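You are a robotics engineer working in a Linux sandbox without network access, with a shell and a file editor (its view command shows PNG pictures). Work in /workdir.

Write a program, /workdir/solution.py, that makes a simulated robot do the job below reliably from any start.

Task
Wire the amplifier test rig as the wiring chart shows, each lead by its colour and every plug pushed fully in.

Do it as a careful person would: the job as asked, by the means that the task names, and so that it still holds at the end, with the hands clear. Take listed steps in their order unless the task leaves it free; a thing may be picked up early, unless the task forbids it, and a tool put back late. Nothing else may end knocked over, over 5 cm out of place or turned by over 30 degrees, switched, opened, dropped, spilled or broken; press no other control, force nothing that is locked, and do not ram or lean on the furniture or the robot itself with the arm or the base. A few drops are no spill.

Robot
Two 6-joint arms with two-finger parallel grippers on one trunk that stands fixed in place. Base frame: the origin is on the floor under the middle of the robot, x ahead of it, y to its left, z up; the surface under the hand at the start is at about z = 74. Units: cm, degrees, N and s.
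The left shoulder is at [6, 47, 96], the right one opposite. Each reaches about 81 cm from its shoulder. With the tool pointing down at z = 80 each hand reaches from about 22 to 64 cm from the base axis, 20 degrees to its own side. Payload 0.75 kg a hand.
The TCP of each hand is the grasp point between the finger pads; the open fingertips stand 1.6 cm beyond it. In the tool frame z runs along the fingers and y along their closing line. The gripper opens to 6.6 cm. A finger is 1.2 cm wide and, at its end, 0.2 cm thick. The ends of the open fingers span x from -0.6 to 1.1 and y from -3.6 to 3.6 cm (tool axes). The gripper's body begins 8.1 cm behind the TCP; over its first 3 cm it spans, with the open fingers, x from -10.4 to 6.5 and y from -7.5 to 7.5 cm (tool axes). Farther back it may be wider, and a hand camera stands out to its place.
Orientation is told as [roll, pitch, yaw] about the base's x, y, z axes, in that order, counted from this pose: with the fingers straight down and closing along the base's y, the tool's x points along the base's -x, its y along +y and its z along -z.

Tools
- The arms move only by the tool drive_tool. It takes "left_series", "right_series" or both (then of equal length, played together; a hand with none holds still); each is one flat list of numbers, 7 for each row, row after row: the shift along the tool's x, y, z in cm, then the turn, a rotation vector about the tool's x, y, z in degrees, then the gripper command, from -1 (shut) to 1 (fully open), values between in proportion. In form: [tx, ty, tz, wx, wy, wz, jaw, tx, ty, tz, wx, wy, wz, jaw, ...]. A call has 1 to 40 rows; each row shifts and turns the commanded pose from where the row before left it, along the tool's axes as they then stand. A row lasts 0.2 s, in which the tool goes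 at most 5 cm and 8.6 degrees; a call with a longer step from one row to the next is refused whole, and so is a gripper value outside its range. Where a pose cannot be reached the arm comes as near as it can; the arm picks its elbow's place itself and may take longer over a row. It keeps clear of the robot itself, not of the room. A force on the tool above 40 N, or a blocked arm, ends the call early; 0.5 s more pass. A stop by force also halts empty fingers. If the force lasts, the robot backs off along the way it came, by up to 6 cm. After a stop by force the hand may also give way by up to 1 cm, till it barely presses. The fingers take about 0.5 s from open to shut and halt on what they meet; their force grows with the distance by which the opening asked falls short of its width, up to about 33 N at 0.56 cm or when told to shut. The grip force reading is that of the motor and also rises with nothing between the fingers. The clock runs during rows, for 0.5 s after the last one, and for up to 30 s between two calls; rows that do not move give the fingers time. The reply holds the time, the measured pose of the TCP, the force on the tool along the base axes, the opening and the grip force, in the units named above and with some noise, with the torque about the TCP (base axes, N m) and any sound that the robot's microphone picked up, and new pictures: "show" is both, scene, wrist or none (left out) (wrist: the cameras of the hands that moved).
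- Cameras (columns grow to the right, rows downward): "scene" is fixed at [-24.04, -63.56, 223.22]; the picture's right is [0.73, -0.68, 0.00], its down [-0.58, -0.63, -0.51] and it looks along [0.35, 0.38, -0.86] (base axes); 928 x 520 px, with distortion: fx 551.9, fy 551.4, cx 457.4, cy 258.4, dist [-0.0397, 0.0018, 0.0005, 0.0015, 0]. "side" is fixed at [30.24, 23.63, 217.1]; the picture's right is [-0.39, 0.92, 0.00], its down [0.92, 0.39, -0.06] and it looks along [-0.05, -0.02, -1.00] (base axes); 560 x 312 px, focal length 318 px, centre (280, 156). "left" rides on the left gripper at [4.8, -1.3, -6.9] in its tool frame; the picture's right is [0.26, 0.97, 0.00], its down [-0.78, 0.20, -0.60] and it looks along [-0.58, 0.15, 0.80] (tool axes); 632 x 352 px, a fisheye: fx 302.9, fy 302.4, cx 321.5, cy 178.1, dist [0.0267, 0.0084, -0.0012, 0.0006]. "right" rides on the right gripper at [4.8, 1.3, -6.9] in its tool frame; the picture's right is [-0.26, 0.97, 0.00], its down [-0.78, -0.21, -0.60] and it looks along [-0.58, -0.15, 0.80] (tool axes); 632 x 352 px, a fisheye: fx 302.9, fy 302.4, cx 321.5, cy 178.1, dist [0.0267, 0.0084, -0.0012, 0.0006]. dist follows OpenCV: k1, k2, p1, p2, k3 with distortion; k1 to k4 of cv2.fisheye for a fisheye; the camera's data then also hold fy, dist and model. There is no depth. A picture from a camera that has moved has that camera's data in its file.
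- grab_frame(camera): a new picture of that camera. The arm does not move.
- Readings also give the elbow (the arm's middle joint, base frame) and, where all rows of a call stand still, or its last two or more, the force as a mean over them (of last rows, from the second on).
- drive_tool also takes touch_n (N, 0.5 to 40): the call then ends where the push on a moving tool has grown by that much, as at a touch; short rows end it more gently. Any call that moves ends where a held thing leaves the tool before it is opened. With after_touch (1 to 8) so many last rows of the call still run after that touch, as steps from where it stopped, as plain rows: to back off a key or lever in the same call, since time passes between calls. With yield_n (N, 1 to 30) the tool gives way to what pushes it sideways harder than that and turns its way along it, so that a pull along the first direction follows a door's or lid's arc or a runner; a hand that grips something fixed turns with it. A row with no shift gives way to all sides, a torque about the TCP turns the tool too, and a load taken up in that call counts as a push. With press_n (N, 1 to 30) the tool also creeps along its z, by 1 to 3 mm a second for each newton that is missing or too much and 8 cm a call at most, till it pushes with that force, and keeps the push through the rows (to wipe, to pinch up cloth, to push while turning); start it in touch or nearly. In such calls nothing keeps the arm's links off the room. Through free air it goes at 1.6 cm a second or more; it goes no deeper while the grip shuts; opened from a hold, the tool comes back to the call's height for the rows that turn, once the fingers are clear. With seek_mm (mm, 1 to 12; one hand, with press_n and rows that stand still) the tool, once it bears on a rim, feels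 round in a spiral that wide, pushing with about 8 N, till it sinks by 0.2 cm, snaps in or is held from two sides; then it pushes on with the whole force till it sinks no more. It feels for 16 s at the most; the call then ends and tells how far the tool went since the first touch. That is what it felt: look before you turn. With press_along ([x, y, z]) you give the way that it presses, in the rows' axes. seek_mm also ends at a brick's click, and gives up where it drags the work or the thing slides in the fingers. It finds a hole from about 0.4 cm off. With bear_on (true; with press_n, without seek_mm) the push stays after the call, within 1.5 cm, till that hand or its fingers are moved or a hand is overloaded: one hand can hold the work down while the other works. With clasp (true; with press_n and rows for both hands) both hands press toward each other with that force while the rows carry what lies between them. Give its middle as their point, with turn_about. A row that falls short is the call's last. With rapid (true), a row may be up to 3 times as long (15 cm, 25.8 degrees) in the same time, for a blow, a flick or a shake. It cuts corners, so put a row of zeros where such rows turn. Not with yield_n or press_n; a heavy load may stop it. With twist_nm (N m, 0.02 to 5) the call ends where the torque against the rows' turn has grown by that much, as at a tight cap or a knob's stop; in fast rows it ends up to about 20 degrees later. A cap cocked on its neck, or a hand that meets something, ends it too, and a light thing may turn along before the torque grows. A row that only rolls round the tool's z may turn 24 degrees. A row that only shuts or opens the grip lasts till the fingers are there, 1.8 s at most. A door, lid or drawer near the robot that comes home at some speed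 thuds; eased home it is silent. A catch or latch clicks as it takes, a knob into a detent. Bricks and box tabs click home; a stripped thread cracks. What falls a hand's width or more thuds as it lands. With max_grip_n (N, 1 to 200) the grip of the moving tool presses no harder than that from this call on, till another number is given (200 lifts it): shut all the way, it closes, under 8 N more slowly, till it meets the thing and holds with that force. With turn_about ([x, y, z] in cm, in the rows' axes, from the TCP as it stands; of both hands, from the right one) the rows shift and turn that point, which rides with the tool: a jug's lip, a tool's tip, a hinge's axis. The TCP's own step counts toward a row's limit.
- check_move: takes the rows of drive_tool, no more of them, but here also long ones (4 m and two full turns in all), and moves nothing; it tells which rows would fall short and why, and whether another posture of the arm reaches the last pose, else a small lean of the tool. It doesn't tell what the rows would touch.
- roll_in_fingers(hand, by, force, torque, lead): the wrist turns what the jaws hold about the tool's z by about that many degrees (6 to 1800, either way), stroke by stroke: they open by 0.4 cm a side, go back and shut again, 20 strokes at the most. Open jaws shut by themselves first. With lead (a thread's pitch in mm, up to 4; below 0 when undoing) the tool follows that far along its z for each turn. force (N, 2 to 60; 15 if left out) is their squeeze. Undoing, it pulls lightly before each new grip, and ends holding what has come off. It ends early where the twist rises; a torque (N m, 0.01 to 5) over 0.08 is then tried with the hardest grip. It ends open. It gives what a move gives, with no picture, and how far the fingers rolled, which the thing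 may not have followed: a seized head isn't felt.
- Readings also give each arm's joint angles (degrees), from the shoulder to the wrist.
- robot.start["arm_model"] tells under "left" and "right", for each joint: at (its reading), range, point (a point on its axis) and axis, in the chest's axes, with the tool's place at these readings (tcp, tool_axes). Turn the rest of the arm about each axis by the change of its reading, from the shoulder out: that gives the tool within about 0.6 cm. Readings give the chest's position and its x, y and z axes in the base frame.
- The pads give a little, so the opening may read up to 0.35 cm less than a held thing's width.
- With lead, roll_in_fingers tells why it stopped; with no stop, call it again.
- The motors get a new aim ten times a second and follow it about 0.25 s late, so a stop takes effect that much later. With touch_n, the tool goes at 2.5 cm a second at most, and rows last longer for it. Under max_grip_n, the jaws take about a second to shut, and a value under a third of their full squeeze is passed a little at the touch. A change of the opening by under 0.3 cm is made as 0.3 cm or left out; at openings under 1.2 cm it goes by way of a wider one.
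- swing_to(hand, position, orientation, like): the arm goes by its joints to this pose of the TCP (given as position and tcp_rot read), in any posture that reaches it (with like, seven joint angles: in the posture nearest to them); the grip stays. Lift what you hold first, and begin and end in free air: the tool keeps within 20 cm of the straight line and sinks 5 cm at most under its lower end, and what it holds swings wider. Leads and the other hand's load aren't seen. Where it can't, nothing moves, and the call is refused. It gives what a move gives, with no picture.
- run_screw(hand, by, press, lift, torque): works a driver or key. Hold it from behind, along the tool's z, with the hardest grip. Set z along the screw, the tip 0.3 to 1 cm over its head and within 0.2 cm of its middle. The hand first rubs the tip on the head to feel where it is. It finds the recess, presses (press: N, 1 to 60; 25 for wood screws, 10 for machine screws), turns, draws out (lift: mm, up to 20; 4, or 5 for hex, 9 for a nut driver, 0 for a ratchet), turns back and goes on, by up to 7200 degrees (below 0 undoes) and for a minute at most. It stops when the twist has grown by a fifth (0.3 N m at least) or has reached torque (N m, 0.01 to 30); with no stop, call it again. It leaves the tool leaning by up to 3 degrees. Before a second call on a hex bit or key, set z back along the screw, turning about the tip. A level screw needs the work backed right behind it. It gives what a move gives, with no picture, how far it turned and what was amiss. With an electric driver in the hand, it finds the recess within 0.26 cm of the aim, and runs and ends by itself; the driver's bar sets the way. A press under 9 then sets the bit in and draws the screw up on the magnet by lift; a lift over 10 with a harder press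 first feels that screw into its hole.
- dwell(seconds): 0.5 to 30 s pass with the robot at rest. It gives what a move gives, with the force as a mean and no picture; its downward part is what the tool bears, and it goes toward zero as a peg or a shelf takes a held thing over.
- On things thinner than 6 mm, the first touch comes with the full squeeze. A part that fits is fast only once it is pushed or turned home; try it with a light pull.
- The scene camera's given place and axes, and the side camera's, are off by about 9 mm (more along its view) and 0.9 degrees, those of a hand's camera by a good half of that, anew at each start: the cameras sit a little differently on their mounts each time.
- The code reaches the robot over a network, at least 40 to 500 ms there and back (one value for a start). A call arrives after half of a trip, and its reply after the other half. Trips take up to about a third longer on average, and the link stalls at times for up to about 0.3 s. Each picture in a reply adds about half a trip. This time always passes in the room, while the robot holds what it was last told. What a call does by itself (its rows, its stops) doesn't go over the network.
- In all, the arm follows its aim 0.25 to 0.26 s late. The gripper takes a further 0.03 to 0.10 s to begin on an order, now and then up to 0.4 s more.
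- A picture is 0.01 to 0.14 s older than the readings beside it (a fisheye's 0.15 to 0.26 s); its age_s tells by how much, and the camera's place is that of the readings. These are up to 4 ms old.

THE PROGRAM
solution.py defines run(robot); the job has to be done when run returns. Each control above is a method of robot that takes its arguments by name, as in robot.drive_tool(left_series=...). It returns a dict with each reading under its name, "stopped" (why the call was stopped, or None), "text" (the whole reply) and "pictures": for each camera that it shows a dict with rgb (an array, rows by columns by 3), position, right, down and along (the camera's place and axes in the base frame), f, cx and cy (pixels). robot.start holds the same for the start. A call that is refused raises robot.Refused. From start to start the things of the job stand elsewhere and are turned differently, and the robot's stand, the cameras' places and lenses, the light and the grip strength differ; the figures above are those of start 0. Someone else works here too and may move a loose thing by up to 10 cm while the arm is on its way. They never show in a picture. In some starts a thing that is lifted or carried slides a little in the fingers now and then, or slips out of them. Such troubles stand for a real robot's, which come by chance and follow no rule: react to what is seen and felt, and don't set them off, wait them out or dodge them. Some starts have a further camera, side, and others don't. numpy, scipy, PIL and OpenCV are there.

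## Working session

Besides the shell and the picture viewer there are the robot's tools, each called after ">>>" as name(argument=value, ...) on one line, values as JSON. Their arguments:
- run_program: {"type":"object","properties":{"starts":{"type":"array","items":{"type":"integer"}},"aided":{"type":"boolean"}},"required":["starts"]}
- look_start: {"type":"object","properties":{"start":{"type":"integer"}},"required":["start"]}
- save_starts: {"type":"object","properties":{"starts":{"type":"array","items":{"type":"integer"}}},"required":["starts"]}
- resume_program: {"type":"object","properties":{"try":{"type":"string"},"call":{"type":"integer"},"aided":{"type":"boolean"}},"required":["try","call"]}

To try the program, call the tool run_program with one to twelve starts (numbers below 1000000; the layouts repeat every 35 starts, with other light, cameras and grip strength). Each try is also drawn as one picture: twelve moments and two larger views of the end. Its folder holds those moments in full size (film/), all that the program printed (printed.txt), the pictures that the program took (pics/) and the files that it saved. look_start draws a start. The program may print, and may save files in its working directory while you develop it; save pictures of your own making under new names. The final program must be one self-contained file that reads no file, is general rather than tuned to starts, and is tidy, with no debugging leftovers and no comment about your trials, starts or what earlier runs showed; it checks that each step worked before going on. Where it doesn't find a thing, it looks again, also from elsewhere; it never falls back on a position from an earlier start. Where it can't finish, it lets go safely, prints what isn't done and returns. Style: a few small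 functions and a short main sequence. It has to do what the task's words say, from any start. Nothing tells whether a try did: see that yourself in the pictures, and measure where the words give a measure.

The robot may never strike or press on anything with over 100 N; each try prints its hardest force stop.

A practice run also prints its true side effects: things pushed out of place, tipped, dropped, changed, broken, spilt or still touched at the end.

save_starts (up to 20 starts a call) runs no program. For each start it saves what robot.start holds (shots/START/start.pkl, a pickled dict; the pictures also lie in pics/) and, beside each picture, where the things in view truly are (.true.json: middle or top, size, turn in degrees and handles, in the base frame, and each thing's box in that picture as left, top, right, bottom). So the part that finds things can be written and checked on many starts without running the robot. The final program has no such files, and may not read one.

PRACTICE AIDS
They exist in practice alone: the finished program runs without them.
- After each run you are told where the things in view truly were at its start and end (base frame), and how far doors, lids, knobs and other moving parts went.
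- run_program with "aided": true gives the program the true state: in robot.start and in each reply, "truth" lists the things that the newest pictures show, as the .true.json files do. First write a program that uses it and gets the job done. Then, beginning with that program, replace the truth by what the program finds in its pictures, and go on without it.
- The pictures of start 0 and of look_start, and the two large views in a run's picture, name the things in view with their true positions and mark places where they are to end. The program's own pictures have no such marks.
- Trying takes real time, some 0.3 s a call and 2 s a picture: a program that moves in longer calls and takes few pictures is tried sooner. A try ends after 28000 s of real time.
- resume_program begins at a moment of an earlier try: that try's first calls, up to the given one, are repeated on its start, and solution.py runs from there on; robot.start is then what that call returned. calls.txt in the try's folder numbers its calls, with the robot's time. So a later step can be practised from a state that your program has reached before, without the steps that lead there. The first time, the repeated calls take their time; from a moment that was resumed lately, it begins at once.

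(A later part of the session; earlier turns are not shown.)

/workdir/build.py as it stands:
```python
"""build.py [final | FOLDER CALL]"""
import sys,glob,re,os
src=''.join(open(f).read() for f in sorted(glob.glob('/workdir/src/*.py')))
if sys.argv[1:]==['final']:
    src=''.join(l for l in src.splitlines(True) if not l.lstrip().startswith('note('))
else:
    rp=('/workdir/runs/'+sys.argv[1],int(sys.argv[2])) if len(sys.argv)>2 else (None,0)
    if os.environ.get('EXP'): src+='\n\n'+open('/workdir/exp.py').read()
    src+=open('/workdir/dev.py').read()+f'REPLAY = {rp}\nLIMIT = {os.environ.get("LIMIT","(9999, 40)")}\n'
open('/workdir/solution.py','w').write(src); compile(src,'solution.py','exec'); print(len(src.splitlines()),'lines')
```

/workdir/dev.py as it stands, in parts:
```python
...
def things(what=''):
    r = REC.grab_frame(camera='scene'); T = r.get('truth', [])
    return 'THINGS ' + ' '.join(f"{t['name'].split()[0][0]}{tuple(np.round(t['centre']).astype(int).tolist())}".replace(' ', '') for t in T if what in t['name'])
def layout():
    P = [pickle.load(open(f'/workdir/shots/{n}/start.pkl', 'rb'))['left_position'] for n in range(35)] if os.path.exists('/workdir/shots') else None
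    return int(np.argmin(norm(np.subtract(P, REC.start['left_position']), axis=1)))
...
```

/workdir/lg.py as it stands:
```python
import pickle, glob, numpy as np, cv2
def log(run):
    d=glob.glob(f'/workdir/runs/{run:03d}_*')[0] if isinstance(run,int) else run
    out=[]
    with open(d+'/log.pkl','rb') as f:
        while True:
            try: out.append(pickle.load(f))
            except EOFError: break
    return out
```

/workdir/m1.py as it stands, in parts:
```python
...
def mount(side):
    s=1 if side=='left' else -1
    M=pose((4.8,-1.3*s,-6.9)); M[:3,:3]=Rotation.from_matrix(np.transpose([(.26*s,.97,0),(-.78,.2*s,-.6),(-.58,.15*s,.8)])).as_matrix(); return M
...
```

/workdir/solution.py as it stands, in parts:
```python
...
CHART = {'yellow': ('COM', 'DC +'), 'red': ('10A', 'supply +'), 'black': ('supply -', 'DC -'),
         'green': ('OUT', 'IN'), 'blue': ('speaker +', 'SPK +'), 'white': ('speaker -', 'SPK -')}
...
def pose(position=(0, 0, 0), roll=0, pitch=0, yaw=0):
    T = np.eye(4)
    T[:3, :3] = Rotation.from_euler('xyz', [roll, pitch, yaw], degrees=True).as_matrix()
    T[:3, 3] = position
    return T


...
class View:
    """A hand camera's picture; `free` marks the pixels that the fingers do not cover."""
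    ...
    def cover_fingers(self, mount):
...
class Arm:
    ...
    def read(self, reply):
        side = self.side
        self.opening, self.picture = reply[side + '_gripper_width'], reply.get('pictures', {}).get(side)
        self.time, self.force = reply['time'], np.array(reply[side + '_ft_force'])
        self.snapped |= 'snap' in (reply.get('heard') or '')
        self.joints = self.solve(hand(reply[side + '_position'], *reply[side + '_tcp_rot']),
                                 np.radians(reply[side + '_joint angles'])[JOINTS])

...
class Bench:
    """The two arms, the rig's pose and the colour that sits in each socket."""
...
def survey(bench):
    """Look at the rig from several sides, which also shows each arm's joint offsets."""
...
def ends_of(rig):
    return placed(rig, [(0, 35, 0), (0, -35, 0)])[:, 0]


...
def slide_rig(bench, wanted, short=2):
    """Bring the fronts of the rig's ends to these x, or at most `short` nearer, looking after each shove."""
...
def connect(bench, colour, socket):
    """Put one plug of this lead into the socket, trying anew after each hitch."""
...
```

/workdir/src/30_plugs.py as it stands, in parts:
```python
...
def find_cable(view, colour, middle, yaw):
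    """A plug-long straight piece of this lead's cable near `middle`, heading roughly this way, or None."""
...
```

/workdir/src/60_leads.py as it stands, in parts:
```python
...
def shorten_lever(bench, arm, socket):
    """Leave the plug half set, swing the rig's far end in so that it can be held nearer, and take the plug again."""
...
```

```bash
cd /workdir && cat > exp.py <<'E'
PLAN = {33: 'black', 14: 'black', 27: 'black', 34: 'black', 7: 'white', 19: 'white', 28: 'black',
        31: 'yellow', 24: 'white', 25: 'black', 29: 'blue', 26: 'red'}
LEVER = (33, 14, 27, 34, 7, 19, 28)
_set_in, _search = set_in, search
SKIP = [0]
def set_in(bench, arm, socket):
    _set_in(bench, arm, socket)
    if layout() in LEVER:
        note('FORCE lever', arm.snapped)
        snapped, arm.snapped = arm.snapped, False
        if not snapped:
            shorten_lever(bench, arm, socket)
            note('FORCED', ends_of(bench.rig), things('plug'))
        arm.snapped |= snapped
def search(bench, arm, colour, near):
    if SKIP[0]:
        SKIP[0] = 0
        return iter([])
    return _search(bench, arm, colour, near)
def run(robot):
    bench = Bench(robot); survey(bench); colour = PLAN[layout()]
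    note('RESULT', layout(), colour, connect(bench, colour, CHART[colour][0]), things('plug'))
    if layout() in LEVER:
        slide_rig(bench, np.clip(bench.home[0, 3] - 12, 38, 42), short=3)
    else:
        SKIP[0] = 1
        note('RESULT', connect(bench, colour, CHART[colour][1]), things('plug'))
    note('END', ends_of(bench.rig))
E
sed -i "s/^    print('calls', REC.n.*/&\n    if robot is not None: raise RuntimeError('development build')/" dev.py && tail -4 dev.py
EXP=1 LIMIT="(400, 12)" python build.py && python -m pyflakes solution.py 2>/dev/null | head
cat > m4.py <<'E'
from m1 import *
from lg import log
note=print
exec(''.join(open(f).read() for f in sorted(glob.glob('src/[12345]*.py'))))
L=log('runs/051_start99')
for i in (465,466,467):
    print(i,list(L[i][2].get('pictures',{})))
p=L[467][2]['pictures']['right']; cam=pose(p['position']); cam[:3,:3]=np.transpose([p[k] for k in('right','down','along')])
v=View(p,6.6); v.camera=cam; v.cover_fingers(mount('right')); print(find_cable(v,'blue',(30.14,-24.95),0))
E
python m4.py
```

```text
    except SystemExit: pass
    except Exception: print(traceback.format_exc()[-900:])
    print('calls', REC.n, 'sim', REC.last.get('time'), 'real', round(_time.time() - t0))
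    if robot is not None: raise RuntimeError('development build')
1388 lines
465 []
466 ['left']
467 ['right']
cable blue 0.8842818177653547 [ 6.2 10.2  7.5]
[[  1.   -0.1   0.   27.1]
 [  0.1   1.    0.  -22.9]
 [  0.    0.    1.   74.5]
 [  0.    0.    0.    1. ]]
```

>>> run_program(starts=[138,49,132,139,42,54,133,136,129,130,134,131], aided=true)

```text
start 138: the program crashed; ended at 401 s after 235 calls; force stops 5, the hardest at 40 N; side effects: none; picture: runs/054_start138/film.png
truly, at the start (base frame, cm): patch lead middle [34.2, 90.7, 74.2]; banana plug middle [32.7, 79.4, 74.6], turned -178.0 degrees; banana plug middle [36.5, 79.5, 74.6], turned -178.0 degrees; patch lead middle [40.3, 76.8, 74.2]; banana plug middle [34.2, 67.2, 74.6], turned 157.0 degrees; banana plug middle [37.7, 65.7, 74.6], turned 157.0 degrees; patch lead middle [51.5, 87.6, 74.2]; banana plug middle [46.1, 77.5, 74.6], turned 161.0 degrees; banana plug middle [49.7, 76.3, 74.6], turned 161.0 degrees; patch lead middle [30.2, -57.1, 74.2]; jack plug middle [28.4, -46.0, 74.6], turned 0.0 degrees; jack plug middle [32.2, -46.0, 74.6], turned 0.0 degrees; patch lead middle [40.9, -61.7, 74.4]; banana plug middle [34.1, -52.8, 74.6], turned 24.0 degrees; banana plug middle [37.4, -50.8, 74.6], turned 22.0 degrees; patch lead middle [43.3, -61.5, 74.4]
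truly, at the end (base frame, cm): patch lead middle [34.2, 90.6, 74.2]; banana plug middle [32.7, 79.4, 74.6], turned -178.0 degrees; banana plug middle [36.3, 79.5, 74.6], turned 179.0 degrees; patch lead middle [29.2, 56.1, 74.3]; banana plug middle [29.2, 66.0, 74.6], turned 30.0 degrees; banana plug middle [33.8, 66.3, 74.6], turned -29.0 degrees; patch lead middle [30.2, 53.9, 77.5]; banana plug middle [37.2, 44.3, 78.3], turned -90.0 degrees; banana plug middle [27.3, 67.6, 74.6], turned 12.0 degrees; patch lead middle [30.2, -57.1, 74.2]; jack plug middle [28.4, -46.0, 74.6], turned 0.0 degrees; jack plug middle [32.2, -46.0, 74.6], turned 0.0 degrees; patch lead middle [40.9, -61.7, 74.4]; banana plug middle [34.1, -52.8, 74.6], turned 24.0 degrees; banana plug middle [37.4, -50.8, 74.6], turned 22.0 degrees; patch lead middle [43.3, -61.5, 74.4]
calls 236 sim 401.1 real 2310
Traceback (most recent call last):
  File "solution.py", line 1386, in run
    if robot is not None: raise RuntimeError('development build')
                          ^^^^^^^^^^^^^^^^^^^^^^^^^^^^^^^^^^^^^^^
RuntimeError: development build

start 49: the program crashed; ended at 35 s after 9 calls; force stops 0; side effects: none; picture: runs/054_start49/film.png
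truly, at the start (base frame, cm): patch lead middle [34.5, 77.1, 74.4]; banana plug middle [37.9, 66.2, 74.6], turned -151.0 degrees; banana plug middle [41.2, 68.1, 74.6], turned -159.0 degrees; patch lead middle [31.0, 84.0, 74.3]; banana plug middle [31.2, 72.6, 74.6], turned -174.0 degrees; banana plug middle [35.4, 73.6, 74.6], turned -163.0 degrees; patch lead middle [46.7, 88.6, 74.2]; banana plug middle [40.2, 79.3, 74.6], turned 154.0 degrees; banana plug middle [43.6, 77.7, 74.6], turned 154.0 degrees; patch lead middle [34.6, -55.8, 74.2]; jack plug middle [34.3, -46.5, 74.6], turned 21.0 degrees; jack plug middle [37.9, -45.1, 74.6], turned 21.0 degrees; patch lead middle [22.3, -52.3, 74.2]; banana plug middle [25.1, -41.2, 74.6], turned -24.0 degrees; banana plug middle [28.6, -42.8, 74.6], turned -24.0 degrees; patch lead middle [35.4, -63.9, 74.2]
truly, at the end (base frame, cm): patch lead middle [34.5, 77.1, 74.4]; banana plug middle [37.9, 66.2, 74.6], turned -151.0 degrees; banana plug middle [41.2, 68.1, 74.6], turned -159.0 degrees; patch lead middle [31.0, 84.0, 74.3]; banana plug middle [31.2, 72.6, 74.6], turned -174.0 degrees; banana plug middle [35.4, 73.6, 74.6], turned -163.0 degrees; patch lead middle [46.7, 88.6, 74.2]; banana plug middle [40.2, 79.3, 74.6], turned 154.0 degrees; banana plug middle [43.6, 77.7, 74.6], turned 154.0 degrees; patch lead middle [34.6, -55.8, 74.2]; jack plug middle [34.3, -46.5, 74.6], turned 21.0 degrees; jack plug middle [37.9, -45.1, 74.6], turned 21.0 degrees; patch lead middle [22.3, -52.3, 74.2]; banana plug middle [25.1, -41.2, 74.6], turned -24.0 degrees; banana plug middle [28.6, -42.8, 74.6], turned -24.0 degrees; patch lead middle [35.4, -63.9, 74.2]
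Traceback (most recent call last):
  File "solution.py", line 1382, in run
    try: _run(REC)
         ~~~~^^^^^
  File "solution.py", line 1316, in run
    bench = Bench(robot); survey(bench); colour = PLAN[layout()]
                                                  ~~~~^^^^^^^^^^
KeyError: 2

calls 9 sim 34.6 real 88
Traceback (most recent call last):
  File "solution.py", line 1386, in run
    if robot is not None: raise RuntimeError('development build')
                          ^^^^^^^^^^^^^^^^^^^^^^^^^^^^^^^^^^^^^^^
RuntimeError: development build

start 132: the program crashed; ended at 38 s after 9 calls; force stops 0; side effects: none; picture: runs/054_start132/film.png
truly, at the start (base frame, cm): patch lead middle [23.6, 72.6, 74.2]; banana plug middle [25.9, 61.5, 74.6], turned -159.0 degrees; banana plug middle [29.4, 62.9, 74.6], turned -159.0 degrees; patch lead middle [41.2, 78.0, 74.2]; banana plug middle [34.5, 68.9, 74.6], turned 153.0 degrees; banana plug middle [37.9, 67.2, 74.6], turned 153.0 degrees; patch lead middle [45.3, 67.6, 74.2]; banana plug middle [39.5, 57.8, 74.6], turned 159.0 degrees; banana plug middle [43.0, 56.4, 74.6], turned 159.0 degrees; patch lead middle [31.3, -61.6, 74.3]; jack plug middle [26.4, -51.6, 74.6], turned 18.0 degrees; jack plug middle [29.7, -50.5, 74.6], turned 12.0 degrees; patch lead middle [35.7, -63.9, 74.3]; banana plug middle [35.9, -53.2, 74.6], turned -13.0 degrees; banana plug middle [38.1, -52.4, 74.6], turned -4.0 degrees; patch lead middle [43.5, -66.3, 74.2]
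truly, at the end (base frame, cm): patch lead middle [23.6, 72.6, 74.2]; banana plug middle [25.9, 61.5, 74.6], turned -159.0 degrees; banana plug middle [29.4, 62.9, 74.6], turned -159.0 degrees; patch lead middle [41.2, 78.0, 74.2]; banana plug middle [34.5, 68.9, 74.6], turned 153.0 degrees; banana plug middle [37.9, 67.2, 74.6], turned 153.0 degrees; patch lead middle [45.3, 67.6, 74.2]; banana plug middle [39.5, 57.8, 74.6], turned 159.0 degrees; banana plug middle [43.0, 56.4, 74.6], turned 159.0 degrees; patch lead middle [31.3, -61.6, 74.3]; jack plug middle [26.4, -51.6, 74.6], turned 18.0 degrees; jack plug middle [29.7, -50.5, 74.6], turned 12.0 degrees; patch lead middle [35.7, -63.9, 74.3]; banana plug middle [35.9, -53.2, 74.6], turned -13.0 degrees; banana plug middle [38.1, -52.4, 74.6], turned -4.0 degrees; patch lead middle [43.5, -66.3, 74.2]
Traceback (most recent call last):
  File "solution.py", line 1382, in run
    try: _run(REC)
         ~~~~^^^^^
  File "solution.py", line 1316, in run
    bench = Bench(robot); survey(bench); colour = PLAN[layout()]
                                                  ~~~~^^^^^^^^^^
KeyError: 8

calls 9 sim 37.1 real 83
Traceback (most recent call last):
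  File "solution.py", line 1386, in run
    if robot is not None: raise RuntimeError('development build')
                          ^^^^^^^^^^^^^^^^^^^^^^^^^^^^^^^^^^^^^^^
RuntimeError: development build

start 139: the program crashed; ended at 314 s after 185 calls; force stops 0; side effects: rig is still touched; picture: runs/054_start139/film.png
truly, at the start (base frame, cm): patch lead middle [37.9, 65.3, 74.4]; banana plug middle [32.3, 55.6, 74.6], turned 158.0 degrees; banana plug middle [35.8, 54.2, 74.6], turned 158.0 degrees; patch lead middle [24.0, 82.4, 74.2]; banana plug middle [21.8, 71.2, 74.6], turned 179.0 degrees; banana plug middle [25.6, 71.2, 74.6], turned 179.0 degrees; patch lead middle [32.4, 78.4, 74.2]; banana plug middle [33.5, 67.1, 74.6], turned -165.0 degrees; banana plug middle [37.2, 68.1, 74.6], turned -165.0 degrees; patch lead middle [16.8, -73.7, 74.2]; jack plug middle [15.1, -62.5, 74.6], turned -10.0 degrees; jack plug middle [18.8, -63.1, 74.6], turned -10.0 degrees; patch lead middle [26.9, -66.8, 74.2]; banana plug middle [22.8, -56.1, 74.6], turned 11.0 degrees; banana plug middle [26.6, -55.4, 74.6], turned 11.0 degrees; patch lead middle [37.2, -70.5, 74.2]
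truly, at the end (base frame, cm): patch lead middle [37.8, 65.4, 74.3]; banana plug middle [32.4, 55.6, 74.6], turned 159.0 degrees; banana plug middle [35.8, 54.2, 74.6], turned 158.0 degrees; patch lead middle [24.0, 82.4, 74.2]; banana plug middle [21.8, 71.2, 74.6], turned 179.0 degrees; banana plug middle [25.6, 71.2, 74.6], turned 179.0 degrees; patch lead middle [31.4, 19.6, 77.3]; banana plug middle [36.8, 33.9, 78.4], turned -90.0 degrees; banana plug middle [36.6, 5.2, 78.4], turned -91.0 degrees; patch lead middle [16.8, -73.7, 74.2]; patch lead middle [26.9, -66.8, 74.2]; banana plug middle [26.6, -55.4, 74.6], turned 11.0 degrees; patch lead middle [37.2, -70.5, 74.2]; banana plug middle [30.7, -61.2, 74.6], turned 25.0 degrees; banana plug middle [34.2, -59.6, 74.6], turned 25.0 degrees; amplifier test rig middle [42.9, 2.2, 78.8], turned -90.0 degrees
calls 185 sim 313.1 real 1379
Traceback (most recent call last):
  File "solution.py", line 1386, in run
    if robot is not None: raise RuntimeError('development build')
                          ^^^^^^^^^^^^^^^^^^^^^^^^^^^^^^^^^^^^^^^
RuntimeError: development build

start 42: the program crashed; ended at 36 s after 9 calls; force stops 0; side effects: none; picture: runs/054_start42/film.png
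truly, at the start (base frame, cm): patch lead middle [27.5, 55.3, 74.2]; banana plug middle [24.8, 44.2, 74.6], turned 180.0 degrees; banana plug middle [28.6, 44.2, 74.6], turned 180.0 degrees; patch lead middle [17.3, 69.9, 74.1]; banana plug middle [20.4, 59.0, 74.6], turned -154.0 degrees; banana plug middle [23.9, 60.6, 74.6], turned -154.0 degrees; patch lead middle [46.0, 62.7, 74.2]; banana plug middle [38.1, 54.5, 74.6], turned 145.0 degrees; banana plug middle [41.2, 52.3, 74.6], turned 145.0 degrees; patch lead middle [22.6, -79.5, 74.2]; jack plug middle [21.4, -68.3, 74.6], turned -4.0 degrees; jack plug middle [25.2, -68.5, 74.6], turned -4.0 degrees; patch lead middle [30.8, -78.3, 74.2]; banana plug middle [29.4, -67.0, 74.6], turned -3.0 degrees; banana plug middle [33.2, -67.1, 74.6], turned -3.0 degrees; patch lead middle [38.5, -81.3, 74.2]
truly, at the end (base frame, cm): patch lead middle [27.5, 55.3, 74.2]; banana plug middle [24.8, 44.2, 74.6], turned 180.0 degrees; banana plug middle [28.6, 44.2, 74.6], turned 180.0 degrees; patch lead middle [17.3, 69.9, 74.1]; banana plug middle [20.4, 59.0, 74.6], turned -154.0 degrees; banana plug middle [23.9, 60.6, 74.6], turned -154.0 degrees; patch lead middle [46.0, 62.7, 74.2]; banana plug middle [38.1, 54.5, 74.6], turned 145.0 degrees; banana plug middle [41.2, 52.3, 74.6], turned 145.0 degrees; patch lead middle [22.6, -79.5, 74.2]; jack plug middle [21.4, -68.3, 74.6], turned -4.0 degrees; jack plug middle [25.2, -68.5, 74.6], turned -4.0 degrees; patch lead middle [30.8, -78.3, 74.2]; banana plug middle [29.4, -67.0, 74.6], turned -3.0 degrees; banana plug middle [33.2, -67.1, 74.6], turned -3.0 degrees; patch lead middle [38.5, -81.3, 74.2]
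Traceback (most recent call last):
  File "solution.py", line 1382, in run
    try: _run(REC)
         ~~~~^^^^^
  File "solution.py", line 1316, in run
    bench = Bench(robot); survey(bench); colour = PLAN[layout()]
                                                  ~~~~^^^^^^^^^^
KeyError: 3

calls 9 sim 35.7 real 93
Traceback (most recent call last):
  File "solution.py", line 1386, in run
    if robot is not None: raise RuntimeError('development build')
                          ^^^^^^^^^^^^^^^^^^^^^^^^^^^^^^^^^^^^^^^
RuntimeError: development build

start 54: the program crashed; ended at 34 s after 9 calls; force stops 0; side effects: none; picture: runs/054_start54/film.png
truly, at the start (base frame, cm): patch lead middle [35.1, 56.2, 74.2]; banana plug middle [36.9, 44.9, 74.6], turned -161.0 degrees; banana plug middle [40.5, 46.1, 74.6], turned -161.0 degrees; patch lead middle [27.0, 59.5, 74.2]; banana plug middle [28.5, 48.3, 74.6], turned -163.0 degrees; banana plug middle [32.1, 49.4, 74.6], turned -163.0 degrees; patch lead middle [41.0, 67.1, 74.2]; banana plug middle [40.3, 55.7, 74.6], turned -174.0 degrees; banana plug middle [44.1, 56.1, 74.6], turned -174.0 degrees; patch lead middle [32.4, -73.5, 74.2]; jack plug middle [35.3, -66.0, 74.6], turned 13.0 degrees; jack plug middle [39.0, -65.2, 74.6], turned 13.0 degrees; patch lead middle [35.9, -84.5, 74.3]; banana plug middle [34.0, -74.1, 74.6], turned 6.0 degrees; banana plug middle [37.8, -73.7, 74.6], turned 6.0 degrees; patch lead middle [42.8, -83.2, 74.2]
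truly, at the end (base frame, cm): patch lead middle [35.1, 56.2, 74.2]; banana plug middle [36.9, 44.9, 74.6], turned -161.0 degrees; banana plug middle [40.5, 46.1, 74.6], turned -161.0 degrees; patch lead middle [27.0, 59.5, 74.2]; banana plug middle [28.5, 48.3, 74.6], turned -163.0 degrees; banana plug middle [32.1, 49.4, 74.6], turned -163.0 degrees; patch lead middle [41.0, 67.1, 74.2]; banana plug middle [40.3, 55.7, 74.6], turned -174.0 degrees; banana plug middle [44.1, 56.1, 74.6], turned -174.0 degrees; patch lead middle [32.4, -73.5, 74.2]; jack plug middle [35.3, -66.0, 74.6], turned 13.0 degrees; jack plug middle [39.0, -65.2, 74.6], turned 13.0 degrees; patch lead middle [35.9, -84.5, 74.3]; banana plug middle [34.0, -74.1, 74.6], turned 6.0 degrees; banana plug middle [37.8, -73.7, 74.6], turned 6.0 degrees; patch lead middle [42.8, -83.2, 74.2]
Traceback (most recent call last):
  File "solution.py", line 1382, in run
    try: _run(REC)
         ~~~~^^^^^
  File "solution.py", line 1316, in run
    bench = Bench(robot); survey(bench); colour = PLAN[layout()]
                                                  ~~~~^^^^^^^^^^
KeyError: 20

calls 9 sim 34.1 real 81
Traceback (most recent call last):
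  File "solution.py", line 1386, in run
    if robot is not None: raise RuntimeError('development build')
                          ^^^^^^^^^^^^^^^^^^^^^^^^^^^^^^^^^^^^^^^
RuntimeError: development build

start 133: the program crashed; ended at 39 s after 9 calls; force stops 0; side effects: none; picture: runs/054_start133/film.png
truly, at the start (base frame, cm): patch lead middle [39.6, 60.6, 74.2]; banana plug middle [36.7, 50.2, 74.6], turned 161.0 degrees; banana plug middle [40.3, 49.0, 74.6], turned 161.0 degrees; patch lead middle [24.9, 71.1, 74.2]; banana plug middle [23.1, 59.9, 74.6], turned -179.0 degrees; banana plug middle [26.9, 59.9, 74.6], turned -179.0 degrees; patch lead middle [40.5, 75.7, 74.2]; banana plug middle [42.4, 64.4, 74.6], turned -161.0 degrees; banana plug middle [46.0, 65.7, 74.6], turned -161.0 degrees; patch lead middle [24.1, -74.3, 74.3]; jack plug middle [20.3, -63.6, 74.6], turned 10.0 degrees; jack plug middle [24.1, -63.1, 74.6], turned 9.0 degrees; patch lead middle [29.4, -75.5, 74.3]; banana plug middle [28.8, -64.5, 74.6], turned -5.0 degrees; banana plug middle [32.0, -64.2, 74.6], turned -5.0 degrees; patch lead middle [35.0, -78.2, 74.2]
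truly, at the end (base frame, cm): patch lead middle [39.6, 60.6, 74.2]; banana plug middle [36.7, 50.2, 74.6], turned 161.0 degrees; banana plug middle [40.3, 49.0, 74.6], turned 161.0 degrees; patch lead middle [24.9, 71.1, 74.2]; banana plug middle [23.1, 59.9, 74.6], turned -179.0 degrees; banana plug middle [26.9, 59.9, 74.6], turned -179.0 degrees; patch lead middle [40.5, 75.7, 74.2]; banana plug middle [42.4, 64.4, 74.6], turned -161.0 degrees; banana plug middle [46.0, 65.7, 74.6], turned -161.0 degrees; patch lead middle [24.1, -74.3, 74.3]; patch lead middle [29.4, -75.5, 74.3]; banana plug middle [28.8, -64.5, 74.6], turned -5.0 degrees; banana plug middle [32.0, -64.2, 74.6], turned -5.0 degrees; patch lead middle [35.0, -78.2, 74.2]; banana plug middle [35.9, -66.9, 74.6], turned -14.0 degrees; banana plug middle [39.6, -67.8, 74.6], turned -14.0 degrees
Traceback (most recent call last):
  File "solution.py", line 1382, in run
    try: _run(REC)
         ~~~~^^^^^
  File "solution.py", line 1316, in run
    bench = Bench(robot); survey(bench); colour = PLAN[layout()]
                                                  ~~~~^^^^^^^^^^
KeyError: 18

calls 9 sim 38.5 real 95
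Traceback (most recent call last):
  File "solution.py", line 1386, in run
    if robot is not None: raise RuntimeError('development build')
                          ^^^^^^^^^^^^^^^^^^^^^^^^^^^^^^^^^^^^^^^
RuntimeError: development build

start 136: the program crashed; ended at 249 s after 124 calls; force stops 0; side effects: rig is still touched; picture: runs/054_start136/film.png
truly, at the start (base frame, cm): patch lead middle [30.7, 61.3, 74.2]; banana plug middle [27.3, 50.5, 74.6], turned 172.0 degrees; banana plug middle [31.1, 49.9, 74.6], turned 172.0 degrees; patch lead middle [42.2, 57.9, 74.2]; banana plug middle [37.1, 47.7, 74.6], turned 163.0 degrees; banana plug middle [40.8, 46.7, 74.6], turned 163.0 degrees; patch lead middle [47.9, 73.4, 74.2]; banana plug middle [44.3, 62.5, 74.6], turned 171.0 degrees; banana plug middle [48.1, 62.0, 74.6], turned 171.0 degrees; patch lead middle [27.9, -78.6, 74.2]; jack plug middle [26.9, -67.5, 74.6], turned -2.0 degrees; jack plug middle [30.7, -67.7, 74.6], turned -2.0 degrees; patch lead middle [40.1, -78.5, 74.3]; banana plug middle [34.5, -68.2, 74.6], turned 22.0 degrees; banana plug middle [36.5, -68.5, 74.6], turned 30.0 degrees; patch lead middle [43.9, -76.3, 74.3]
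truly, at the end (base frame, cm): patch lead middle [30.7, 61.3, 74.2]; banana plug middle [27.3, 50.5, 74.6], turned 172.0 degrees; banana plug middle [31.1, 49.9, 74.6], turned 172.0 degrees; patch lead middle [28.2, 8.6, 76.2]; banana plug middle [38.1, 11.0, 78.3], turned -90.0 degrees; banana plug middle [38.0, 3.6, 78.3], turned -91.0 degrees; patch lead middle [36.8, 65.4, 74.4]; banana plug middle [38.0, 52.1, 74.6], turned -164.0 degrees; banana plug middle [48.6, 61.6, 74.6], turned -128.0 degrees; patch lead middle [27.9, -78.6, 74.2]; jack plug middle [26.9, -67.5, 74.6], turned -2.0 degrees; jack plug middle [30.7, -67.7, 74.6], turned -2.0 degrees; patch lead middle [40.1, -78.5, 74.3]; banana plug middle [34.5, -68.2, 74.6], turned 22.0 degrees; banana plug middle [36.5, -68.5, 74.6], turned 30.0 degrees; patch lead middle [43.9, -76.3, 74.3]
calls 124 sim 248.1 real 1206
Traceback (most recent call last):
  File "solution.py", line 1386, in run
    if robot is not None: raise RuntimeError('development build')
                          ^^^^^^^^^^^^^^^^^^^^^^^^^^^^^^^^^^^^^^^
RuntimeError: development build

start 129: the program crashed; ended at 38 s after 9 calls; force stops 0; side effects: none; picture: runs/054_start129/film.png
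truly, at the start (base frame, cm): patch lead middle [31.5, 65.4, 74.2]; banana plug middle [25.6, 55.7, 74.6], turned 159.0 degrees; banana plug middle [29.2, 54.3, 74.6], turned 159.0 degrees; patch lead middle [27.1, 78.4, 74.4]; banana plug middle [20.5, 69.0, 74.6], turned 158.0 degrees; banana plug middle [24.1, 67.5, 74.6], turned 152.0 degrees; patch lead middle [33.4, 78.4, 74.2]; banana plug middle [38.6, 67.7, 74.6], turned -146.0 degrees; banana plug middle [40.9, 70.9, 74.6], turned -153.0 degrees; patch lead middle [23.1, -69.1, 74.2]; jack plug middle [22.6, -57.8, 74.6], turned -7.0 degrees; jack plug middle [26.4, -58.3, 74.6], turned -7.0 degrees; patch lead middle [31.1, -74.9, 74.3]; banana plug middle [28.6, -65.3, 74.6], turned 15.0 degrees; banana plug middle [32.3, -64.3, 74.6], turned 16.0 degrees; patch lead middle [35.0, -65.7, 74.2]
truly, at the end (base frame, cm): patch lead middle [31.5, 65.4, 74.2]; banana plug middle [25.6, 55.7, 74.6], turned 159.0 degrees; banana plug middle [29.2, 54.3, 74.6], turned 159.0 degrees; patch lead middle [27.1, 78.4, 74.4]; banana plug middle [20.5, 69.0, 74.6], turned 158.0 degrees; banana plug middle [24.1, 67.5, 74.6], turned 152.0 degrees; patch lead middle [33.4, 78.4, 74.2]; banana plug middle [38.6, 67.7, 74.6], turned -146.0 degrees; banana plug middle [40.9, 70.9, 74.6], turned -153.0 degrees; patch lead middle [23.1, -69.1, 74.2]; jack plug middle [22.6, -57.8, 74.6], turned -7.0 degrees; jack plug middle [26.4, -58.3, 74.6], turned -7.0 degrees; patch lead middle [31.1, -74.9, 74.3]; banana plug middle [28.6, -65.3, 74.6], turned 15.0 degrees; banana plug middle [32.3, -64.3, 74.6], turned 16.0 degrees; patch lead middle [35.0, -65.7, 74.2]
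Traceback (most recent call last):
  File "solution.py", line 1382, in run
    try: _run(REC)
         ~~~~^^^^^
  File "solution.py", line 1316, in run
    bench = Bench(robot); survey(bench); colour = PLAN[layout()]
                                                  ~~~~^^^^^^^^^^
KeyError: 9

calls 9 sim 37.2 real 94
Traceback (most recent call last):
  File "solution.py", line 1386, in run
    if robot is not None: raise RuntimeError('development build')
                          ^^^^^^^^^^^^^^^^^^^^^^^^^^^^^^^^^^^^^^^
RuntimeError: development build

start 130: the program crashed; ended at 39 s after 9 calls; force stops 0; side effects: none; picture: runs/054_start130/film.png
truly, at the start (base frame, cm): patch lead middle [22.3, 67.0, 74.2]; banana plug middle [25.8, 56.2, 74.6], turned -152.0 degrees; banana plug middle [29.1, 57.9, 74.6], turned -152.0 degrees; patch lead middle [20.6, 80.7, 74.3]; banana plug middle [21.2, 69.4, 74.6], turned -168.0 degrees; banana plug middle [24.9, 70.2, 74.6], turned -168.0 degrees; patch lead middle [33.0, 65.8, 74.2]; banana plug middle [34.1, 54.4, 74.6], turned -165.0 degrees; banana plug middle [37.8, 55.4, 74.6], turned -165.0 degrees; patch lead middle [21.4, -71.4, 74.2]; jack plug middle [19.6, -60.3, 74.6], turned -1.0 degrees; jack plug middle [23.4, -60.4, 74.6], turned -1.0 degrees; patch lead middle [32.8, -69.6, 74.4]; banana plug middle [28.0, -59.1, 74.6], turned 17.0 degrees; banana plug middle [31.9, -58.4, 74.6], turned 11.0 degrees; patch lead middle [35.3, -66.5, 74.2]
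truly, at the end (base frame, cm): patch lead middle [22.3, 67.0, 74.2]; banana plug middle [25.8, 56.2, 74.6], turned -152.0 degrees; banana plug middle [29.1, 57.9, 74.6], turned -152.0 degrees; patch lead middle [20.6, 80.7, 74.3]; banana plug middle [21.2, 69.4, 74.6], turned -168.0 degrees; banana plug middle [24.9, 70.2, 74.6], turned -168.0 degrees; patch lead middle [33.0, 65.8, 74.2]; banana plug middle [34.1, 54.4, 74.6], turned -165.0 degrees; banana plug middle [37.8, 55.4, 74.6], turned -165.0 degrees; patch lead middle [21.4, -71.4, 74.2]; jack plug middle [19.6, -60.3, 74.6], turned -1.0 degrees; jack plug middle [23.4, -60.4, 74.6], turned -1.0 degrees; patch lead middle [32.8, -69.6, 74.4]; banana plug middle [28.0, -59.1, 74.6], turned 17.0 degrees; banana plug middle [31.9, -58.4, 74.6], turned 11.0 degrees; patch lead middle [35.3, -66.5, 74.2]
Traceback (most recent call last):
  File "solution.py", line 1382, in run
    try: _run(REC)
         ~~~~^^^^^
  File "solution.py", line 1316, in run
    bench = Bench(robot); survey(bench); colour = PLAN[layout()]
                                                  ~~~~^^^^^^^^^^
KeyError: 9

calls 9 sim 38.0 real 84
Traceback (most recent call last):
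  File "solution.py", line 1386, in run
    if robot is not None: raise RuntimeError('development build')
                          ^^^^^^^^^^^^^^^^^^^^^^^^^^^^^^^^^^^^^^^
RuntimeError: development build

start 134: the program crashed; ended at 246 s after 148 calls; force stops 1, the hardest at 40 N; side effects: rig is still touched; picture: runs/054_start134/film.png
truly, at the start (base frame, cm): patch lead middle [30.9, 65.7, 74.3]; banana plug middle [31.4, 54.4, 74.6], turned -171.0 degrees; banana plug middle [35.1, 55.1, 74.6], turned -171.0 degrees; patch lead middle [24.9, 72.7, 74.3]; banana plug middle [25.6, 61.6, 74.6], turned -170.0 degrees; banana plug middle [28.4, 61.7, 74.6], turned -173.0 degrees; patch lead middle [35.8, 74.5, 74.3]; banana plug middle [32.2, 63.2, 74.6], turned 171.0 degrees; banana plug middle [37.6, 63.3, 74.6], turned 179.0 degrees; patch lead middle [26.5, -70.1, 74.2]; jack plug middle [25.8, -58.9, 74.6], turned -6.0 degrees; jack plug middle [29.6, -59.3, 74.6], turned -6.0 degrees; patch lead middle [38.1, -67.1, 74.2]; banana plug middle [33.8, -57.4, 74.6], turned 29.0 degrees; banana plug middle [37.1, -55.6, 74.6], turned 29.0 degrees; patch lead middle [43.8, -74.0, 74.2]
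truly, at the end (base frame, cm): patch lead middle [27.0, 25.5, 76.2]; banana plug middle [37.6, 20.1, 78.3], turned -91.0 degrees; banana plug middle [37.7, 29.4, 78.3], turned -91.0 degrees; patch lead middle [35.1, 51.3, 75.0]; banana plug middle [24.8, 57.2, 74.6], turned -126.0 degrees; banana plug middle [26.4, 51.5, 74.6], turned -70.0 degrees; patch lead middle [35.6, 73.3, 74.2]; banana plug middle [36.6, 61.5, 74.6], turned -167.0 degrees; banana plug middle [38.1, 63.1, 74.6], turned 179.0 degrees; patch lead middle [26.5, -70.1, 74.2]; jack plug middle [25.8, -58.9, 74.6], turned -6.0 degrees; jack plug middle [29.6, -59.3, 74.6], turned -6.0 degrees; patch lead middle [38.1, -67.1, 74.2]; banana plug middle [33.8, -57.4, 74.6], turned 29.0 degrees; banana plug middle [37.1, -55.6, 74.6], turned 29.0 degrees; patch lead middle [43.8, -74.0, 74.2]
calls 148 sim 245.2 real 1301
Traceback (most recent call last):
  File "solution.py", line 1386, in run
    if robot is not None: raise RuntimeError('development build')
                          ^^^^^^^^^^^^^^^^^^^^^^^^^^^^^^^^^^^^^^^
RuntimeError: development build

start 131: the program crashed; ended at 34 s after 9 calls; force stops 0; side effects: none; picture: runs/054_start131/film.png
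truly, at the start (base frame, cm): patch lead middle [37.3, 73.1, 74.2]; banana plug middle [34.1, 62.1, 74.6], turned 173.0 degrees; banana plug middle [38.0, 61.8, 74.6], turned 174.0 degrees; patch lead middle [20.3, 75.3, 74.2]; banana plug middle [24.2, 64.7, 74.6], turned -150.0 degrees; banana plug middle [27.5, 66.5, 74.6], turned -150.0 degrees; patch lead middle [39.7, 82.3, 74.3]; banana plug middle [41.0, 71.1, 74.6], turned -165.0 degrees; banana plug middle [44.9, 72.0, 74.6], turned -162.0 degrees; patch lead middle [18.9, -68.2, 74.2]; jack plug middle [20.7, -57.1, 74.6], turned -19.0 degrees; jack plug middle [24.3, -58.3, 74.6], turned -19.0 degrees; patch lead middle [29.7, -62.9, 74.2]; banana plug middle [29.4, -51.5, 74.6], turned -8.0 degrees; banana plug middle [33.2, -52.1, 74.6], turned -8.0 degrees; patch lead middle [38.1, -67.9, 74.2]
truly, at the end (base frame, cm): patch lead middle [37.3, 73.1, 74.2]; banana plug middle [34.1, 62.1, 74.6], turned 173.0 degrees; banana plug middle [38.0, 61.8, 74.6], turned 174.0 degrees; patch lead middle [20.3, 75.3, 74.2]; banana plug middle [24.2, 64.7, 74.6], turned -150.0 degrees; banana plug middle [27.5, 66.5, 74.6], turned -150.0 degrees; patch lead middle [39.7, 82.3, 74.3]; banana plug middle [41.0, 71.1, 74.6], turned -165.0 degrees; banana plug middle [44.9, 72.0, 74.6], turned -162.0 degrees; patch lead middle [18.9, -68.2, 74.2]; jack plug middle [24.3, -58.3, 74.6], turned -19.0 degrees; patch lead middle [29.7, -62.9, 74.2]; banana plug middle [29.4, -51.5, 74.6], turned -8.0 degrees; banana plug middle [33.2, -52.1, 74.6], turned -8.0 degrees; patch lead middle [38.1, -67.9, 74.2]; banana plug middle [36.2, -56.7, 74.6], turned 0.0 degrees
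Traceback (most recent call last):
  File "solution.py", line 1382, in run
    try: _run(REC)
         ~~~~^^^^^
  File "solution.py", line 1316, in run
    bench = Bench(robot); survey(bench); colour = PLAN[layout()]
                                                  ~~~~^^^^^^^^^^
KeyError: 9

calls 9 sim 33.5 real 89
Traceback (most recent call last):
  File "solution.py", line 1386, in run
    if robot is not None: raise RuntimeError('development build')
                          ^^^^^^^^^^^^^^^^^^^^^^^^^^^^^^^^^^^^^^^
RuntimeError: development build
```

```bash
cd /workdir; grep -vE " (move|bear|rigfit|cand|mount|calib|lined|reset) " runs/054_start138/notes.txt | cut -c1-210
```

```text
9 t31 slide miss [12.37 11.63] 11.95
18 t48 shoved [18.  3. -3.] [24.  6. -3.]
21 t53 slide miss [0.41 0.17] 12.02
30 t68 STOPPED stopped in row 4 (right hand): the force on the tool passed its limit at 40 N (the readings are from after the stop); the commanded pose is now the me
30 t68 adrift right 22.00 [-6.8 -4.1  1.1]
30 t68 adrift left 0 [-1.4 -0.8 -0.1]
30 t68 HITCH the arm was stopped @ connect>brace>bear>drive
31 t71 brace 45.92 [-0.34  0.08  0.11] [16.  3. 18.] [71. 24. 28.] 21.00
33 t73 ===== black supply - 15 [47.73 78.85 74.55] -108.69 TRUE d[ 0.05 -1.11  0.05] yaw-0 tilt90
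36 t80 close black (0, -20, 0) [48.02 79.01 74.55] -109.25 moved [ 0.29  0.15  0.    0.    0.   -0.56] TRUE d[ 0.3  -1.31  0.05] yaw0 tilt90
41 t87 take 1.04 table 73.88 held-plug [ 0.02 -0.01 -0.12  0.    0.   -0.03] TRUE d[ 0.3  -1.33  0.17] yaw0 tilt90
42 t89 lifted 1.04 TRUE d[ 0.33 -1.27  0.21] yaw0 tilt91
47 t101 present [ 0.15 -0.03 -0.06] lean 19.84 21.35 TRUE d[-0.16  0.12 -0.01] yaw0 tilt90
51 t107 before supply - 0 0 [-4.96 -0.    0.03] TRUE d[-0.17  0.15 -0.07] yaw-0 tilt91
54 t111 press 18 False [ 0.    0.   -0.01] F [-18.  -1.   2.] [18.  4. 16.] [ 11.12 -14.19   6.59]
55 t112 depth -4.01 -3.87 False 143.80 [39.95 11.97] 0.07 TRUE d[-0.25  0.14  0.1 ] yaw-0 tilt94
56 t114 press 27 False [0.31 0.   0.09] F [-20.  -4.   0.] [17.  2. 17.] [ 10.99 -14.18   6.6 ]
57 t115 depth -3.72 -3.59 False 143.36 [39.89 11.94] -0.09 TRUE d[-0.27  0.13  0.1 ] yaw-0 tilt93
57 t115 FORCE lever False
60 t120 slide miss [0.95 9.83] 11.94
70 t138 shoved [22. 11. -3.]
73 t142 slide miss [0.59 2.1 ] 12.48
80 t154 shoved [23.  7. -4.]
83 t158 slide miss [0.55 0.21] 12.75
91 t171 brace 36.94 [ 0.45 -0.06 -0.46] [21. 12. 21.] [63. -2. 27.] 18.00
99 t182 behind (0, 0) 1.04 [ 0.01 -0.05  0.01] [34.98 12.83] -7.41
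100 t182 TEXT taken
100 t182 FORCED [39.49 30.47] THINGS b(33,79,75) b(36,80,75) b(34,67,75) b(38,66,75) b(37,45,78) b(35,72,75) j(28,-46,75) j(32,-46,75) b(34,-53,75) b(37,-51,75)
101 t184 press 24 False [ 0.2  -0.01  0.05] F [-15.   1.   1.] [17.  6. 21.] [11.74 -5.44  6.05]
102 t185 press 30 False [ 0.34 -0.04  0.1 ] F [-27.  -1.   0.] [18.  6. 21.] [11.75 -5.46  6.05]
103 t186 press 35 False [ 0.62 -0.02  0.22] F [-24.  -3.  -5.] [18.  6. 20.] [11.83 -5.5   6.06]
104 t188 press 40 False [ 0.86 -0.05  0.25] F [-25.  -2.  -7.] [18.  7. 20.] [11.9  -5.52  6.07]
105 t189 press 45 False [ 1.2  -0.04  0.38] F [-23.  -4. -11.] [17.  5. 18.] [12.05 -5.54  6.13]
106 t191 press 42 False [ 1.45 -0.05  0.45] Fw [-22.   1. -11.] [17.  4. 19.] [12.16 -5.59  6.11]
108 t194 depth -3.20 -3.14 False 142.11 [35.42 12.81] -8.48 TRUE d[-0.59  0.11 -0.11] yaw1 tilt88
115 t203 behind (1.95, 0) 0.56 [-1.85 -0.02  0.09] [35.42 12.81] -8.47
116 t205 brace 36.94 [ 0.32 -0.17 -0.49] [15.  1. 24.] [63. -1. 27.] 22.00
117 t206 press 18 False [0.13 0.01 0.03] F [-10.   1.  -1.] [15.  1. 24.] [11.72 -5.42  6.01]
118 t208 press 27 False [0.18 0.01 0.06] F [-24.   2.   2.] [16.  1. 25.] [11.76 -5.42  6.  ]
119 t209 press 34 False [ 0.42 -0.    0.14] F [-26.   0.  -3.] [16.  0. 27.] [11.81 -5.43  6.01]
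120 t211 press 40 False [ 0.48 -0.    0.13] F [-26.  -0.  -9.] [15. -1. 25.] [11.83 -5.44  6.01]
121 t212 press 45 False [ 0.61 -0.01  0.16] F [-23.  -1. -11.] [17.  0. 25.] [11.93 -5.48  6.05]
122 t213 press 42 False [ 0.78 -0.03  0.21] Fw [-22.   4. -11.] [18.  1. 25.] [11.98 -5.51  6.06]
123 t214 press 42 False [ 1.14 -0.03  0.36] Fw [-21.  -0. -14.] [18.  0. 25.] [12.1  -5.57  6.08]
124 t215 press 42 False [ 1.35 -0.03  0.42] Fw [-21.  -3. -10.] [21.  4. 23.] [12.18 -5.57  6.11]
129 t223 STOPPED stopped in row 5 (right hand): the force on the tool passed its limit at 40 N (the readings are from after the stop); the commanded pose is now the me
129 t223 adrift left 0 [ 2.6  1.2 -1.8]
129 t223 adrift right 22.00 [3.6 4.5 0.1]
129 t223 HITCH the arm was stopped @ press_from_behind>move_grip>go>move>drive
142 t244 slide miss [ 2.37 -9.96] 12.86
149 t256 shoved [20.  2. -4.]
152 t261 slide miss [ -0.08 -10.03] 13.18
165 t281 shoved [-17. -12.   3.]
168 t286 slide miss [0.08 0.36] 11.35
176 t299 STOPPED stopped in row 4 (right hand): the force on the tool passed its limit at 40 N (the readings are from after the stop); the commanded pose is now the me
176 t299 adrift right 18.00 [-4.5 -4.6  1.2]
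176 t299 adrift left 0 [4.7 1.1 1.6]
176 t299 HITCH the arm was stopped @ connect>brace>bear>drive
177 t302 brace 45.92 [-0.29  0.03  0.09] [12.  2. 14.] [73. 25. 28.] 17.00
179 t304 ===== black supply - 15 [35.71 69.88 74.55] 65.38 TRUE d[-0.22  1.04  0.25] yaw-0 tilt96
181 t309 close black (0, -15, 0) [35.83 70.32 74.55] 63.64 moved [ 0.13  0.44  0.    0.    0.   -1.73] TRUE d[-0.71  1.    0.25] yaw1 tilt96
186 t317 take 1.04 table 73.86 held-plug [ 0.11 -0.06 -0.14  0.    0.    0.01] TRUE d[-0.89  1.04  0.59] yaw0 tilt100
187 t318 lifted 1.04 TRUE d[-0.91  1.1   0.59] yaw0 tilt99
190 t324 STOPPED stopped in row 9 (left hand): the force on the tool passed its limit at 40 N (the readings are from after the stop); the commanded pose is now the mea
190 t324 TEXT heard: thud
190 t324 adrift left 0 [4.1 4.6 6.1]
190 t324 adrift right 17.00 [-8.  -6.8 -0.5]
190 t324 HITCH the arm was stopped @ connect>carry>go>move>drive
201 t341 slide miss [-0.43 -0.  ] 11.80
207 t351 brace 45.92 [-0.18 -0.06 -0.04] [17.  8. 20.] [72. 25. 28.] 14.00
208 t352 ===== black supply - 15 [31.62 67.1  74.55] -168.27 TRUE d[-0.36 -0.29  0.05] yaw-180 tilt90
212 t362 close black (0, -20, 0) [30.91 66.69 74.55] -178.77 moved [ -0.71  -0.41   0.     0.     0.   -10.51] TRUE d[-1.05 -0.43  0.05] yaw-169 tilt90
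217 t369 take 1.04 table 73.91 held-plug [ 0.   -0.01 -0.09  0.    0.   -0.25] TRUE d[-1.05 -0.23  0.14] yaw-180 tilt90
218 t370 lifted 1.04 TRUE d[-1.04 -0.15  0.1 ] yaw-179 tilt89
222 t380 STOPPED stopped in row 10 (left hand): the force on the tool passed its limit at 40 N (the readings are from after the stop); the commanded pose is now the me
222 t380 adrift left 0 [ 7.1 -0.2 -1.6]
222 t380 adrift right 14.00 [-9.  -7.8 -0.6]
222 t380 HITCH the arm was stopped @ connect>carry>go>move>drive
233 t397 slide miss [-0.19 -0.29] 12.40
```

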